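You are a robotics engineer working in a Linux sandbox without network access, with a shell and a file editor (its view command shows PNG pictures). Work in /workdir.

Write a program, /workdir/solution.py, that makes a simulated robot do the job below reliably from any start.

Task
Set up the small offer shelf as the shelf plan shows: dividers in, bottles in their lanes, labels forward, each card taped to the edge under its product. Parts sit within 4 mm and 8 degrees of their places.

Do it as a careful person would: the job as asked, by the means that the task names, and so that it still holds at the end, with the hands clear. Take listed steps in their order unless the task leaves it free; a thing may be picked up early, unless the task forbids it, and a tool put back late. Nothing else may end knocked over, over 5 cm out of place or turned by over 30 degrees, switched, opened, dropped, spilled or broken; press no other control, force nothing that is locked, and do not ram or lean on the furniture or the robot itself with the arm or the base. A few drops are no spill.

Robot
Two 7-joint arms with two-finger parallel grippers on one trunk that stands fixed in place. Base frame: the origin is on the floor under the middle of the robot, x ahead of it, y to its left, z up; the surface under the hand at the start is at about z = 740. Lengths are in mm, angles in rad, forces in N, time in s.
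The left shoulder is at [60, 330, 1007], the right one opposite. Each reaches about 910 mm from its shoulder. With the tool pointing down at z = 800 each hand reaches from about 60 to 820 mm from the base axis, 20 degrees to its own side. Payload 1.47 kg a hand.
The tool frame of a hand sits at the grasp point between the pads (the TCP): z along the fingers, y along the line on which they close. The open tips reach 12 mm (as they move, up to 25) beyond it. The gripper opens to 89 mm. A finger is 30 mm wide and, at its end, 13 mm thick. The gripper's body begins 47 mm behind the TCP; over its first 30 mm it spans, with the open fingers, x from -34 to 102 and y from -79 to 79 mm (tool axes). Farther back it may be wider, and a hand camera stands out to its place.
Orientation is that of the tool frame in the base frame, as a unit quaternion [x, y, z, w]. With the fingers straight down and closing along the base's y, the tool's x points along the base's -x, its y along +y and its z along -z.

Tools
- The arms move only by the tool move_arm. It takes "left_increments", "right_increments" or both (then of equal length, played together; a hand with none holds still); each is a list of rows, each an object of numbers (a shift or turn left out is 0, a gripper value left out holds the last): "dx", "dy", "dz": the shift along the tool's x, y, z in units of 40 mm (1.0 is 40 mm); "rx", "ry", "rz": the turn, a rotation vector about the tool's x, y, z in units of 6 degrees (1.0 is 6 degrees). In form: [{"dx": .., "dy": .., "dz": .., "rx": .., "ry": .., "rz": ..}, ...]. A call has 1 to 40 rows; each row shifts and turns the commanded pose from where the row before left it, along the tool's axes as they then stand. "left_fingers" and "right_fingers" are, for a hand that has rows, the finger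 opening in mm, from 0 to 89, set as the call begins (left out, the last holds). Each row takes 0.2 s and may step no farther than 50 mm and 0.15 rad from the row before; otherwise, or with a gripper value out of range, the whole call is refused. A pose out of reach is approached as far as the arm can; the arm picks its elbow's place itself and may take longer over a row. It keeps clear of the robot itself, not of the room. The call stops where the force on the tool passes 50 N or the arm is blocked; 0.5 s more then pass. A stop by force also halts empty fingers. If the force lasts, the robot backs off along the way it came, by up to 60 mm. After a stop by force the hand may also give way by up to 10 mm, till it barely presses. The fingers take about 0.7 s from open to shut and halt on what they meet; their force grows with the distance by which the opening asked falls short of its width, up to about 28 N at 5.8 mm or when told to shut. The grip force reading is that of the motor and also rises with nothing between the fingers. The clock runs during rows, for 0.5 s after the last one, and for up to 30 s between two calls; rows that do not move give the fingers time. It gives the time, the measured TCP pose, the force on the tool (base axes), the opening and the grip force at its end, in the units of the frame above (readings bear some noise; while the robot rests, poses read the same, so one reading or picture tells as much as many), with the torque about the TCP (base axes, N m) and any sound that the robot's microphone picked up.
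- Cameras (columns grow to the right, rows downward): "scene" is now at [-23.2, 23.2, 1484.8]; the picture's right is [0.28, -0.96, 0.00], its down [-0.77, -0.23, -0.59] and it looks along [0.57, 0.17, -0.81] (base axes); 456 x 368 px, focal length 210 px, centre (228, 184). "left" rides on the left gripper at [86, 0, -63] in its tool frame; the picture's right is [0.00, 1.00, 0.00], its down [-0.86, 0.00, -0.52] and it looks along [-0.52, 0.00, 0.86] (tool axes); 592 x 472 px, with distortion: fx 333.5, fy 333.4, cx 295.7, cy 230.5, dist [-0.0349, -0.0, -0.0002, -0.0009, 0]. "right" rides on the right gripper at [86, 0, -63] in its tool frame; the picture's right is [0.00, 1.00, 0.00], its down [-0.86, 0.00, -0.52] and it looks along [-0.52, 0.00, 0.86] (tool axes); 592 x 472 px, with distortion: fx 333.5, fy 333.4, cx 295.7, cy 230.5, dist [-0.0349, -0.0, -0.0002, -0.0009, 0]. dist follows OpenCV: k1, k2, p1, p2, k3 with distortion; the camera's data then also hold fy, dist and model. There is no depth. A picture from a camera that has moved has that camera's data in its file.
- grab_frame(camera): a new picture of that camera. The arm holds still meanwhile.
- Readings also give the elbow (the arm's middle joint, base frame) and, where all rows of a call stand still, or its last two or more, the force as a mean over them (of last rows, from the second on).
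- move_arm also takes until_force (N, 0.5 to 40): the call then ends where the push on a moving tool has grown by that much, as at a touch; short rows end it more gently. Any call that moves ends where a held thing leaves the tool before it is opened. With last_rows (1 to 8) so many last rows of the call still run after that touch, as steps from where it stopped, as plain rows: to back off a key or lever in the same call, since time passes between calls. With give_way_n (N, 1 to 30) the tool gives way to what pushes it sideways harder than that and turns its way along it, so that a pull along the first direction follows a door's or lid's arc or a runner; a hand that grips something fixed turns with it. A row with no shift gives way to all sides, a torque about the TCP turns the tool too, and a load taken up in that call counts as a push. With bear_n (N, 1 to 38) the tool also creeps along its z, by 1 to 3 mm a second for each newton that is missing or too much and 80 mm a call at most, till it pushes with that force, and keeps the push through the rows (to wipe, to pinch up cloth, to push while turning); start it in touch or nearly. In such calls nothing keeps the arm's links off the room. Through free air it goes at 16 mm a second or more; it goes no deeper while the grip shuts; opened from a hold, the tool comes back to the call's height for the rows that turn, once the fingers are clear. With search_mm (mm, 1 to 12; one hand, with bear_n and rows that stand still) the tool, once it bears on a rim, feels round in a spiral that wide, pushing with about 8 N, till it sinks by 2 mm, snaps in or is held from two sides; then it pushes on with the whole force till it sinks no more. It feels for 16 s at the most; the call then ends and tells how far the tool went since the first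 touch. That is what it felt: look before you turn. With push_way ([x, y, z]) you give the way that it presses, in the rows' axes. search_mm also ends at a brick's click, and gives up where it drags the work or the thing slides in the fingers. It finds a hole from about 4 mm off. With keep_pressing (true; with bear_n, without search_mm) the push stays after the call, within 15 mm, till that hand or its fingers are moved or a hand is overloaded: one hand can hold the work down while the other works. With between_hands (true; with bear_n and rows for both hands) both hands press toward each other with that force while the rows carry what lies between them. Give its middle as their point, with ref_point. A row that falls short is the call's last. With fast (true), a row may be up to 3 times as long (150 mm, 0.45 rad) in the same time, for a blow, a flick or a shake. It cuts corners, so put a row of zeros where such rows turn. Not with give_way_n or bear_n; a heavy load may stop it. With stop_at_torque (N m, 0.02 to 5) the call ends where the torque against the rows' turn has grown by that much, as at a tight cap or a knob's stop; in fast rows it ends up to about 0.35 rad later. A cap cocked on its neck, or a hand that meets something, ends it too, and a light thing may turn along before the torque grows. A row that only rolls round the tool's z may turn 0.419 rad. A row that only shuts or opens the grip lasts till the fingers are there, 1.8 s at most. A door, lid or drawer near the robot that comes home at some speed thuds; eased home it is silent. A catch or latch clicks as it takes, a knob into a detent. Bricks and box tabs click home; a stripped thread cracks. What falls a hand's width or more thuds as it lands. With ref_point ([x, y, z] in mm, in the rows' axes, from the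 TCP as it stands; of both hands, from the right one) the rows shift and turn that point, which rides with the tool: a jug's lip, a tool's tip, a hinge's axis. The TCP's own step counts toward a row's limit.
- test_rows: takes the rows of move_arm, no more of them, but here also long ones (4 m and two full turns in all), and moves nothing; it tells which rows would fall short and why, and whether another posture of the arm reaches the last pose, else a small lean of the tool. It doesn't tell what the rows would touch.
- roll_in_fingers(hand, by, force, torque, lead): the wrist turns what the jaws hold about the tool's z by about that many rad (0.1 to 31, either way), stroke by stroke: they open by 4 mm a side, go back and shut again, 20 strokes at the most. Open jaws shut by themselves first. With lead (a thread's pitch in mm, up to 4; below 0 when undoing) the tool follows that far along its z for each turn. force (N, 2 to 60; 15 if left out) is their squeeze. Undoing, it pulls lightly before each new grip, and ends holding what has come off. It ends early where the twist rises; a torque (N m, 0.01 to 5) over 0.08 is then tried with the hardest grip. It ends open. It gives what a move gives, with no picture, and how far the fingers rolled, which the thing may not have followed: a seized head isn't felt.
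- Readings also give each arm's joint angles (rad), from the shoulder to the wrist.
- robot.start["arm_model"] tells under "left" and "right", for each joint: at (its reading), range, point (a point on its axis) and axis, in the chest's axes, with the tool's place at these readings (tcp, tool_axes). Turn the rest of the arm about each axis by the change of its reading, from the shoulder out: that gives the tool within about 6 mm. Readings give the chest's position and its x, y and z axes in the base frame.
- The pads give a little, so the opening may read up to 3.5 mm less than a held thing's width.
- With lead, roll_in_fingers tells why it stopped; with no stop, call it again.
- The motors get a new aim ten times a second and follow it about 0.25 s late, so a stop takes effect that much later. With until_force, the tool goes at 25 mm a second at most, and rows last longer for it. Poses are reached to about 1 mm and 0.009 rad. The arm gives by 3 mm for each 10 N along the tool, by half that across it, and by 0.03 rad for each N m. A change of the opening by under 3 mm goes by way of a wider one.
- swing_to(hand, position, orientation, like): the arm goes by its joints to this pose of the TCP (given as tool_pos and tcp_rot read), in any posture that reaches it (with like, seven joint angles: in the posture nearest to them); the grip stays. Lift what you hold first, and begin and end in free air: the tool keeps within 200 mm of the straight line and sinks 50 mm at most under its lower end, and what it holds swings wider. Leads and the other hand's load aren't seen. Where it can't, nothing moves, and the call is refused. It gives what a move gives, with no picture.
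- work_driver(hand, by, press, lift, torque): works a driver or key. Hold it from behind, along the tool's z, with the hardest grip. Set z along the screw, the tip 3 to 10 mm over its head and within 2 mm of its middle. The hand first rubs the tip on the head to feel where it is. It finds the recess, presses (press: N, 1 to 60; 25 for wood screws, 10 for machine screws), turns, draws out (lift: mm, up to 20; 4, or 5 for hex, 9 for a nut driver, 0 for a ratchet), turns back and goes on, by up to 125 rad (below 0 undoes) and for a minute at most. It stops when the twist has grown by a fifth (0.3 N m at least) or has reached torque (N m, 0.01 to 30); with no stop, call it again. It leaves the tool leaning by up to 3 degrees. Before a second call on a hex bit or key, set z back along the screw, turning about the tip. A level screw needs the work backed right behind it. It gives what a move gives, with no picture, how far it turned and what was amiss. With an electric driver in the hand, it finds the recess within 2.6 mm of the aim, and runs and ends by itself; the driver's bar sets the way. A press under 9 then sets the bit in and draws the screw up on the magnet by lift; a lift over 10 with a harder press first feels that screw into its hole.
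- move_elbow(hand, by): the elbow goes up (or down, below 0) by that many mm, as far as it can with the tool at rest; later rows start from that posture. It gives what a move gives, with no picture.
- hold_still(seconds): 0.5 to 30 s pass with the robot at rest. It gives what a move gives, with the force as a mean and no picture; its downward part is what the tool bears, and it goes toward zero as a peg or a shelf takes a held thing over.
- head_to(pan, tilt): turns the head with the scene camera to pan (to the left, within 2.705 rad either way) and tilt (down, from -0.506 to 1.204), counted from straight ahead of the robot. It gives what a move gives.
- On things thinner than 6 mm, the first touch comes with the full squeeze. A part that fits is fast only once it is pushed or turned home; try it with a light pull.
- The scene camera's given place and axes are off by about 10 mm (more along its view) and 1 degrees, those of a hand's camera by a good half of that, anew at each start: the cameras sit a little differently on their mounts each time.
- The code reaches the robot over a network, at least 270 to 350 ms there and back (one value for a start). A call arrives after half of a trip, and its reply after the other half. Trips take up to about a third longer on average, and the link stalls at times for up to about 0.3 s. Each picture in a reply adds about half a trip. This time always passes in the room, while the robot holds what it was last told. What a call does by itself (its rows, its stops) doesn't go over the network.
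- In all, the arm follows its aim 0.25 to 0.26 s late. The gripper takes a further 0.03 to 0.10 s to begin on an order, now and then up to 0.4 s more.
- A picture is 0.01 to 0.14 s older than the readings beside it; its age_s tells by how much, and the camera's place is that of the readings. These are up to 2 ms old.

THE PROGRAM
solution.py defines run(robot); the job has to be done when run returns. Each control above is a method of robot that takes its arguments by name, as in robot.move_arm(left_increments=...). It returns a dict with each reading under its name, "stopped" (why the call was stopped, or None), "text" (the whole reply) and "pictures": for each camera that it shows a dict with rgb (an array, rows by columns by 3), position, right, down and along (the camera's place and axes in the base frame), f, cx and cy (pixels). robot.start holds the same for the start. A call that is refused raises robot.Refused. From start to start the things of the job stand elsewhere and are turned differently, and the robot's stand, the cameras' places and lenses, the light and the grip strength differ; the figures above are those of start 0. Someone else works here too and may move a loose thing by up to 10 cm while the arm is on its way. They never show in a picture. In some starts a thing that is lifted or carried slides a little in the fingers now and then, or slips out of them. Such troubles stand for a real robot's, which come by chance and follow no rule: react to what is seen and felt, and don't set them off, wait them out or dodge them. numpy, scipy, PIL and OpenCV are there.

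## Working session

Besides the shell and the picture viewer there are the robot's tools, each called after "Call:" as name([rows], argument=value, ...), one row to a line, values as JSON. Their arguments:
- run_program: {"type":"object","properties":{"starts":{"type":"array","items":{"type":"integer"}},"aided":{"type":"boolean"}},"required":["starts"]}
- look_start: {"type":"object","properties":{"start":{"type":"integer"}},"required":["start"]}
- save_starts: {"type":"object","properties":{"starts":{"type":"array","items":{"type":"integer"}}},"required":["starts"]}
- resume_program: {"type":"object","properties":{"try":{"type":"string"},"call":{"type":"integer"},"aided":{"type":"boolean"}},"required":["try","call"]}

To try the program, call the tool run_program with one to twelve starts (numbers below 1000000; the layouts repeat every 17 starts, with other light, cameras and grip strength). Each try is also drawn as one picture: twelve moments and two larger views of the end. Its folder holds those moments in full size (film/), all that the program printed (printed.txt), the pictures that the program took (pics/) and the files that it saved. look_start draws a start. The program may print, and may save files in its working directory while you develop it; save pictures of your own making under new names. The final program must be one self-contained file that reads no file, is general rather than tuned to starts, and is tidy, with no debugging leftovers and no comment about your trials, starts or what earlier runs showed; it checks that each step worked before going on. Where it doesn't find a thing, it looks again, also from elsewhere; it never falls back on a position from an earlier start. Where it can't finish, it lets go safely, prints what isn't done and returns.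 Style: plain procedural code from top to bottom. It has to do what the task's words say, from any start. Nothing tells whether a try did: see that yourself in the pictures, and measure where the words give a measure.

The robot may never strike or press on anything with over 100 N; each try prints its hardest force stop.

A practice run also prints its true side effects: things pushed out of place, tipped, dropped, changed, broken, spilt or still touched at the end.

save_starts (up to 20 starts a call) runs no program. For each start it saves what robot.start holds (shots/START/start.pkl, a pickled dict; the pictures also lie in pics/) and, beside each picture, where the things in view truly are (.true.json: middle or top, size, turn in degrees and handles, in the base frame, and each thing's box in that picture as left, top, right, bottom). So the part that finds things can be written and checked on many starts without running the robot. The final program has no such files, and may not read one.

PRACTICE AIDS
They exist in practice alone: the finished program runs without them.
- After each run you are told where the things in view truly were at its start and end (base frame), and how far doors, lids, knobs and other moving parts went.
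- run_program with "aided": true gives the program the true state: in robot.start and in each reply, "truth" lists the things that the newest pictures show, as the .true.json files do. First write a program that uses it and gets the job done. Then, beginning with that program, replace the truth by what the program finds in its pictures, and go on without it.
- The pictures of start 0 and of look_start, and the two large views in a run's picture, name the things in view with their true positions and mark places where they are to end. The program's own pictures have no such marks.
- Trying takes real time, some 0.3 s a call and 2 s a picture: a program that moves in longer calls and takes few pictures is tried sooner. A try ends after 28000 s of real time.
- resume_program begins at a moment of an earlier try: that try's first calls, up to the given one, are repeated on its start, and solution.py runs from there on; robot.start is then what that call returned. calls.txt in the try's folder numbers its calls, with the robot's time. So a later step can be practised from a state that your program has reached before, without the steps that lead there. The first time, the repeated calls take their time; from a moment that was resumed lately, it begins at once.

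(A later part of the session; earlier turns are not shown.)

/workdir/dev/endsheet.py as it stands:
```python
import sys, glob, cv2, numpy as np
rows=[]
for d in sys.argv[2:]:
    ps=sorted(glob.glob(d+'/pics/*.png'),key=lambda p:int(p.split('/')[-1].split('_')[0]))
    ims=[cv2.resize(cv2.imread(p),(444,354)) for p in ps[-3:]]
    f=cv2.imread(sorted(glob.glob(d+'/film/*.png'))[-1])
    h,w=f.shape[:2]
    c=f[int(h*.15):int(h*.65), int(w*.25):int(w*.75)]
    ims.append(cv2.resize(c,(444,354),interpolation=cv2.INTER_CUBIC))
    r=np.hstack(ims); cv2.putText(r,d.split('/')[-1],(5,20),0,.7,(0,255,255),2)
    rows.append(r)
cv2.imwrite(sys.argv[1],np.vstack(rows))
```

View /workdir/dev/m1.png

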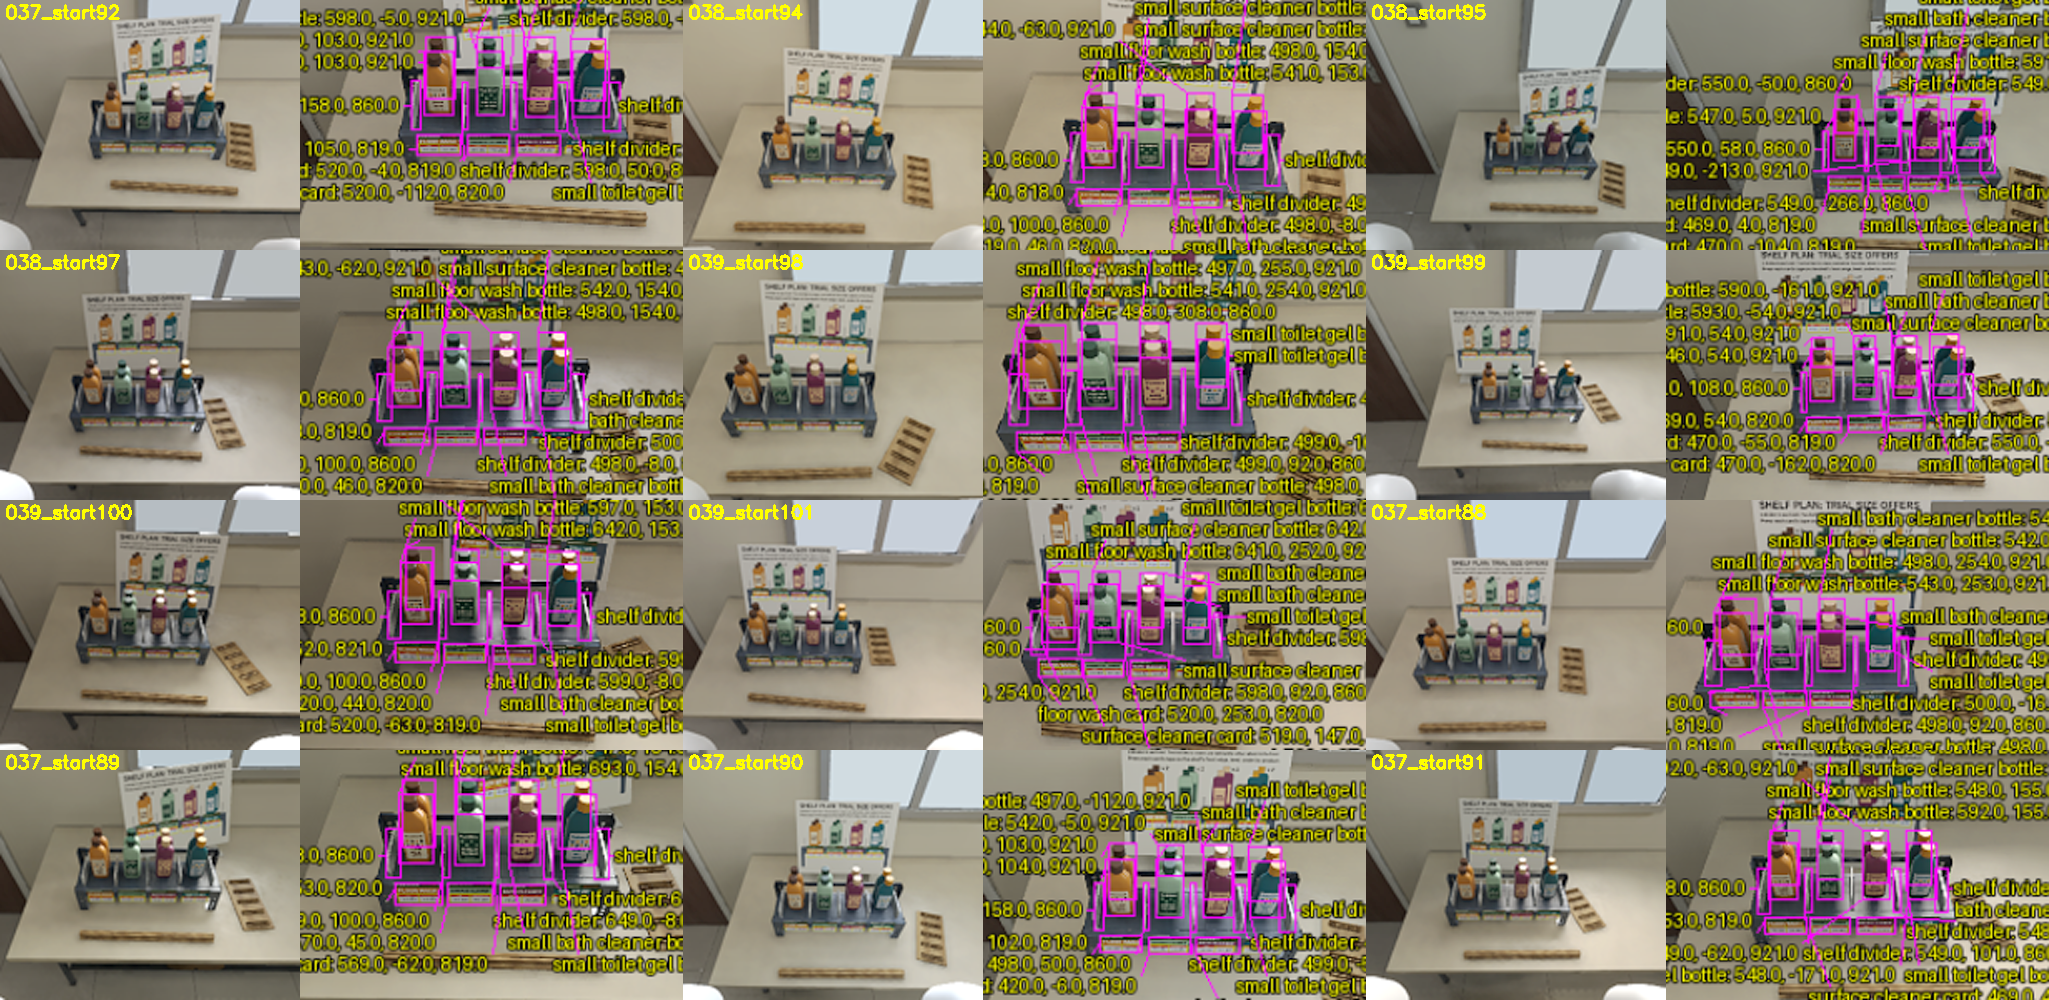

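Call:
run_program(starts=[112,117])

```text
start 112: the program ran to its end; ended at 1554 s after 660 calls; force stops 0; side effects: none; picture: runs/040_start112/film.png
truly, at the start (base frame, mm): shelf divider middle [368.0, -472.0, 775.0], turned -22.0 degrees; shelf divider middle [414.0, -491.0, 775.0], turned -22.0 degrees; shelf divider middle [460.0, -510.0, 775.0], turned -22.0 degrees; shelf divider middle [507.0, -528.0, 775.0], turned -22.0 degrees; shelf divider middle [553.0, -547.0, 775.0], turned -22.0 degrees; small floor wash bottle middle [356.0, 236.0, 816.0], turned 76.0 degrees; small floor wash bottle middle [542.0, 258.0, 816.0], turned -162.0 degrees; small surface cleaner bottle middle [667.0, 58.0, 816.0], turned -72.0 degrees; small surface cleaner bottle middle [581.0, 164.0, 816.0], turned -107.0 degrees; small bath cleaner bottle middle [772.0, 232.0, 816.0], turned -139.0 degrees; small bath cleaner bottle middle [482.0, 174.0, 816.0], turned -70.0 degrees; small toilet gel bottle middle [360.0, 130.0, 816.0], turned -179.0 degrees; small toilet gel bottle middle [408.0, -40.0, 816.0], turned 114.0 degrees; floor wash card middle [323.0, -221.0, 778.0], turned -92.0 degrees; surface cleaner card middle [332.0, 3.0, 778.0], turned -92.0 degrees; bath cleaner card middle [319.0, -333.0, 778.0], turned -92.0 degrees
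truly, at the end (base frame, mm): shelf divider middle [549.0, -374.0, 860.0], turned -90.0 degrees; shelf divider middle [548.0, -266.0, 860.0], turned 90.0 degrees; shelf divider middle [548.0, -158.0, 860.0], turned -89.0 degrees; shelf divider middle [548.0, -50.0, 860.0], turned -90.0 degrees; shelf divider middle [548.0, 58.0, 860.0], turned -90.0 degrees; small floor wash bottle middle [547.0, 3.0, 921.0], turned -89.0 degrees; small floor wash bottle middle [591.0, 4.0, 921.0], turned -90.0 degrees; small surface cleaner bottle middle [593.0, -104.0, 921.0], turned -90.0 degrees; small surface cleaner bottle middle [548.0, -104.0, 921.0], turned -91.0 degrees; small bath cleaner bottle middle [547.0, -211.0, 921.0], turned -91.0 degrees; small bath cleaner bottle middle [593.0, -210.0, 921.0], turned -89.0 degrees; small toilet gel bottle middle [592.0, -320.0, 921.0], turned -89.0 degrees; small toilet gel bottle middle [547.0, -320.0, 921.0], turned -90.0 degrees; floor wash card middle [469.0, 4.0, 820.0], turned -90.0 degrees; surface cleaner card middle [470.0, -104.0, 820.0], turned -90.0 degrees; bath cleaner card middle [470.0, -213.0, 820.0], turned -90.0 degrees
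584 s: a move was stopped: stopped in row 20 (right hand): the held thing left the tool; the commanded pose is now the measured one
The shelf is set up.

start 117: the program ran to its end; ended at 1364 s after 562 calls; force stops 0; side effects: none; picture: runs/040_start117/film.png
truly, at the start (base frame, mm): shelf divider middle [425.0, -432.0, 775.0], turned 22.0 degrees; shelf divider middle [471.0, -413.0, 775.0], turned 22.0 degrees; shelf divider middle [517.0, -394.0, 775.0], turned 22.0 degrees; shelf divider middle [564.0, -375.0, 775.0], turned 22.0 degrees; shelf divider middle [610.0, -356.0, 775.0], turned 22.0 degrees; small floor wash bottle middle [475.0, 93.0, 816.0], turned 49.0 degrees; small floor wash bottle middle [458.0, 427.0, 816.0], turned 176.0 degrees; small surface cleaner bottle middle [380.0, 405.0, 816.0], turned -22.0 degrees; small surface cleaner bottle middle [343.0, 274.0, 816.0], turned 53.0 degrees; small bath cleaner bottle middle [444.0, 321.0, 816.0], turned -163.0 degrees; small bath cleaner bottle middle [725.0, 236.0, 816.0], turned 168.0 degrees; small toilet gel bottle middle [532.0, 342.0, 816.0], turned -146.0 degrees; small toilet gel bottle middle [671.0, 392.0, 816.0], turned 46.0 degrees; floor wash card middle [369.0, -68.0, 778.0], turned -93.0 degrees; surface cleaner card middle [380.0, 155.0, 778.0], turned -93.0 degrees; bath cleaner card middle [363.0, -180.0, 778.0], turned -93.0 degrees
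truly, at the end (base frame, mm): shelf divider middle [598.0, -224.0, 860.0], turned 90.0 degrees; shelf divider middle [599.0, -116.0, 860.0], turned 90.0 degrees; shelf divider middle [599.0, -8.0, 860.0], turned 90.0 degrees; shelf divider middle [600.0, 208.0, 860.0], turned -90.0 degrees; shelf divider middle [598.0, 100.0, 860.0], turned 90.0 degrees; small floor wash bottle middle [642.0, 153.0, 921.0], turned -89.0 degrees; small floor wash bottle middle [598.0, 153.0, 921.0], turned -91.0 degrees; small surface cleaner bottle middle [598.0, 46.0, 921.0], turned -90.0 degrees; small surface cleaner bottle middle [640.0, 46.0, 921.0], turned -90.0 degrees; small bath cleaner bottle middle [598.0, -63.0, 921.0], turned -90.0 degrees; small bath cleaner bottle middle [641.0, -64.0, 921.0], turned -91.0 degrees; small toilet gel bottle middle [641.0, -172.0, 921.0], turned -90.0 degrees; small toilet gel bottle middle [598.0, -171.0, 921.0], turned -90.0 degrees; floor wash card middle [519.0, 154.0, 820.0], turned -90.0 degrees; surface cleaner card middle [519.0, 46.0, 819.0], turned -90.0 degrees; bath cleaner card middle [520.0, -63.0, 819.0], turned -90.0 degrees
The shelf is set up.
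```

```bash
cd /workdir && timeout 40 python3 dev/endsheet.py dev/m1.png runs/040_start112 runs/040_start117; python3 -c "import ast;ast.parse(open('solution.py').read());print('ok')"; wc -l solution.py
```

```text
ok
2248 solution.py
```

View /workdir/dev/m1.png

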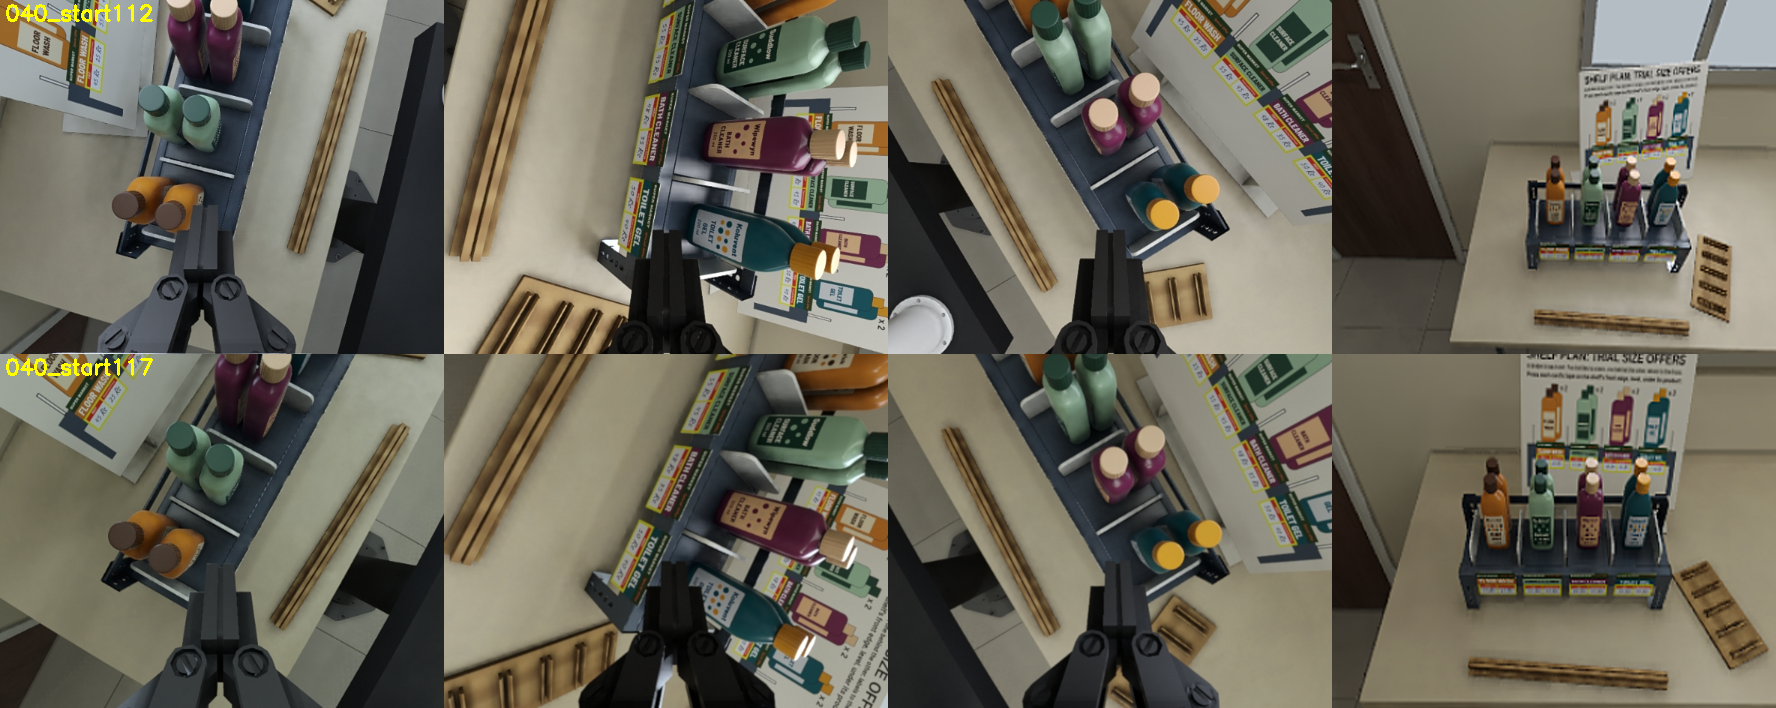

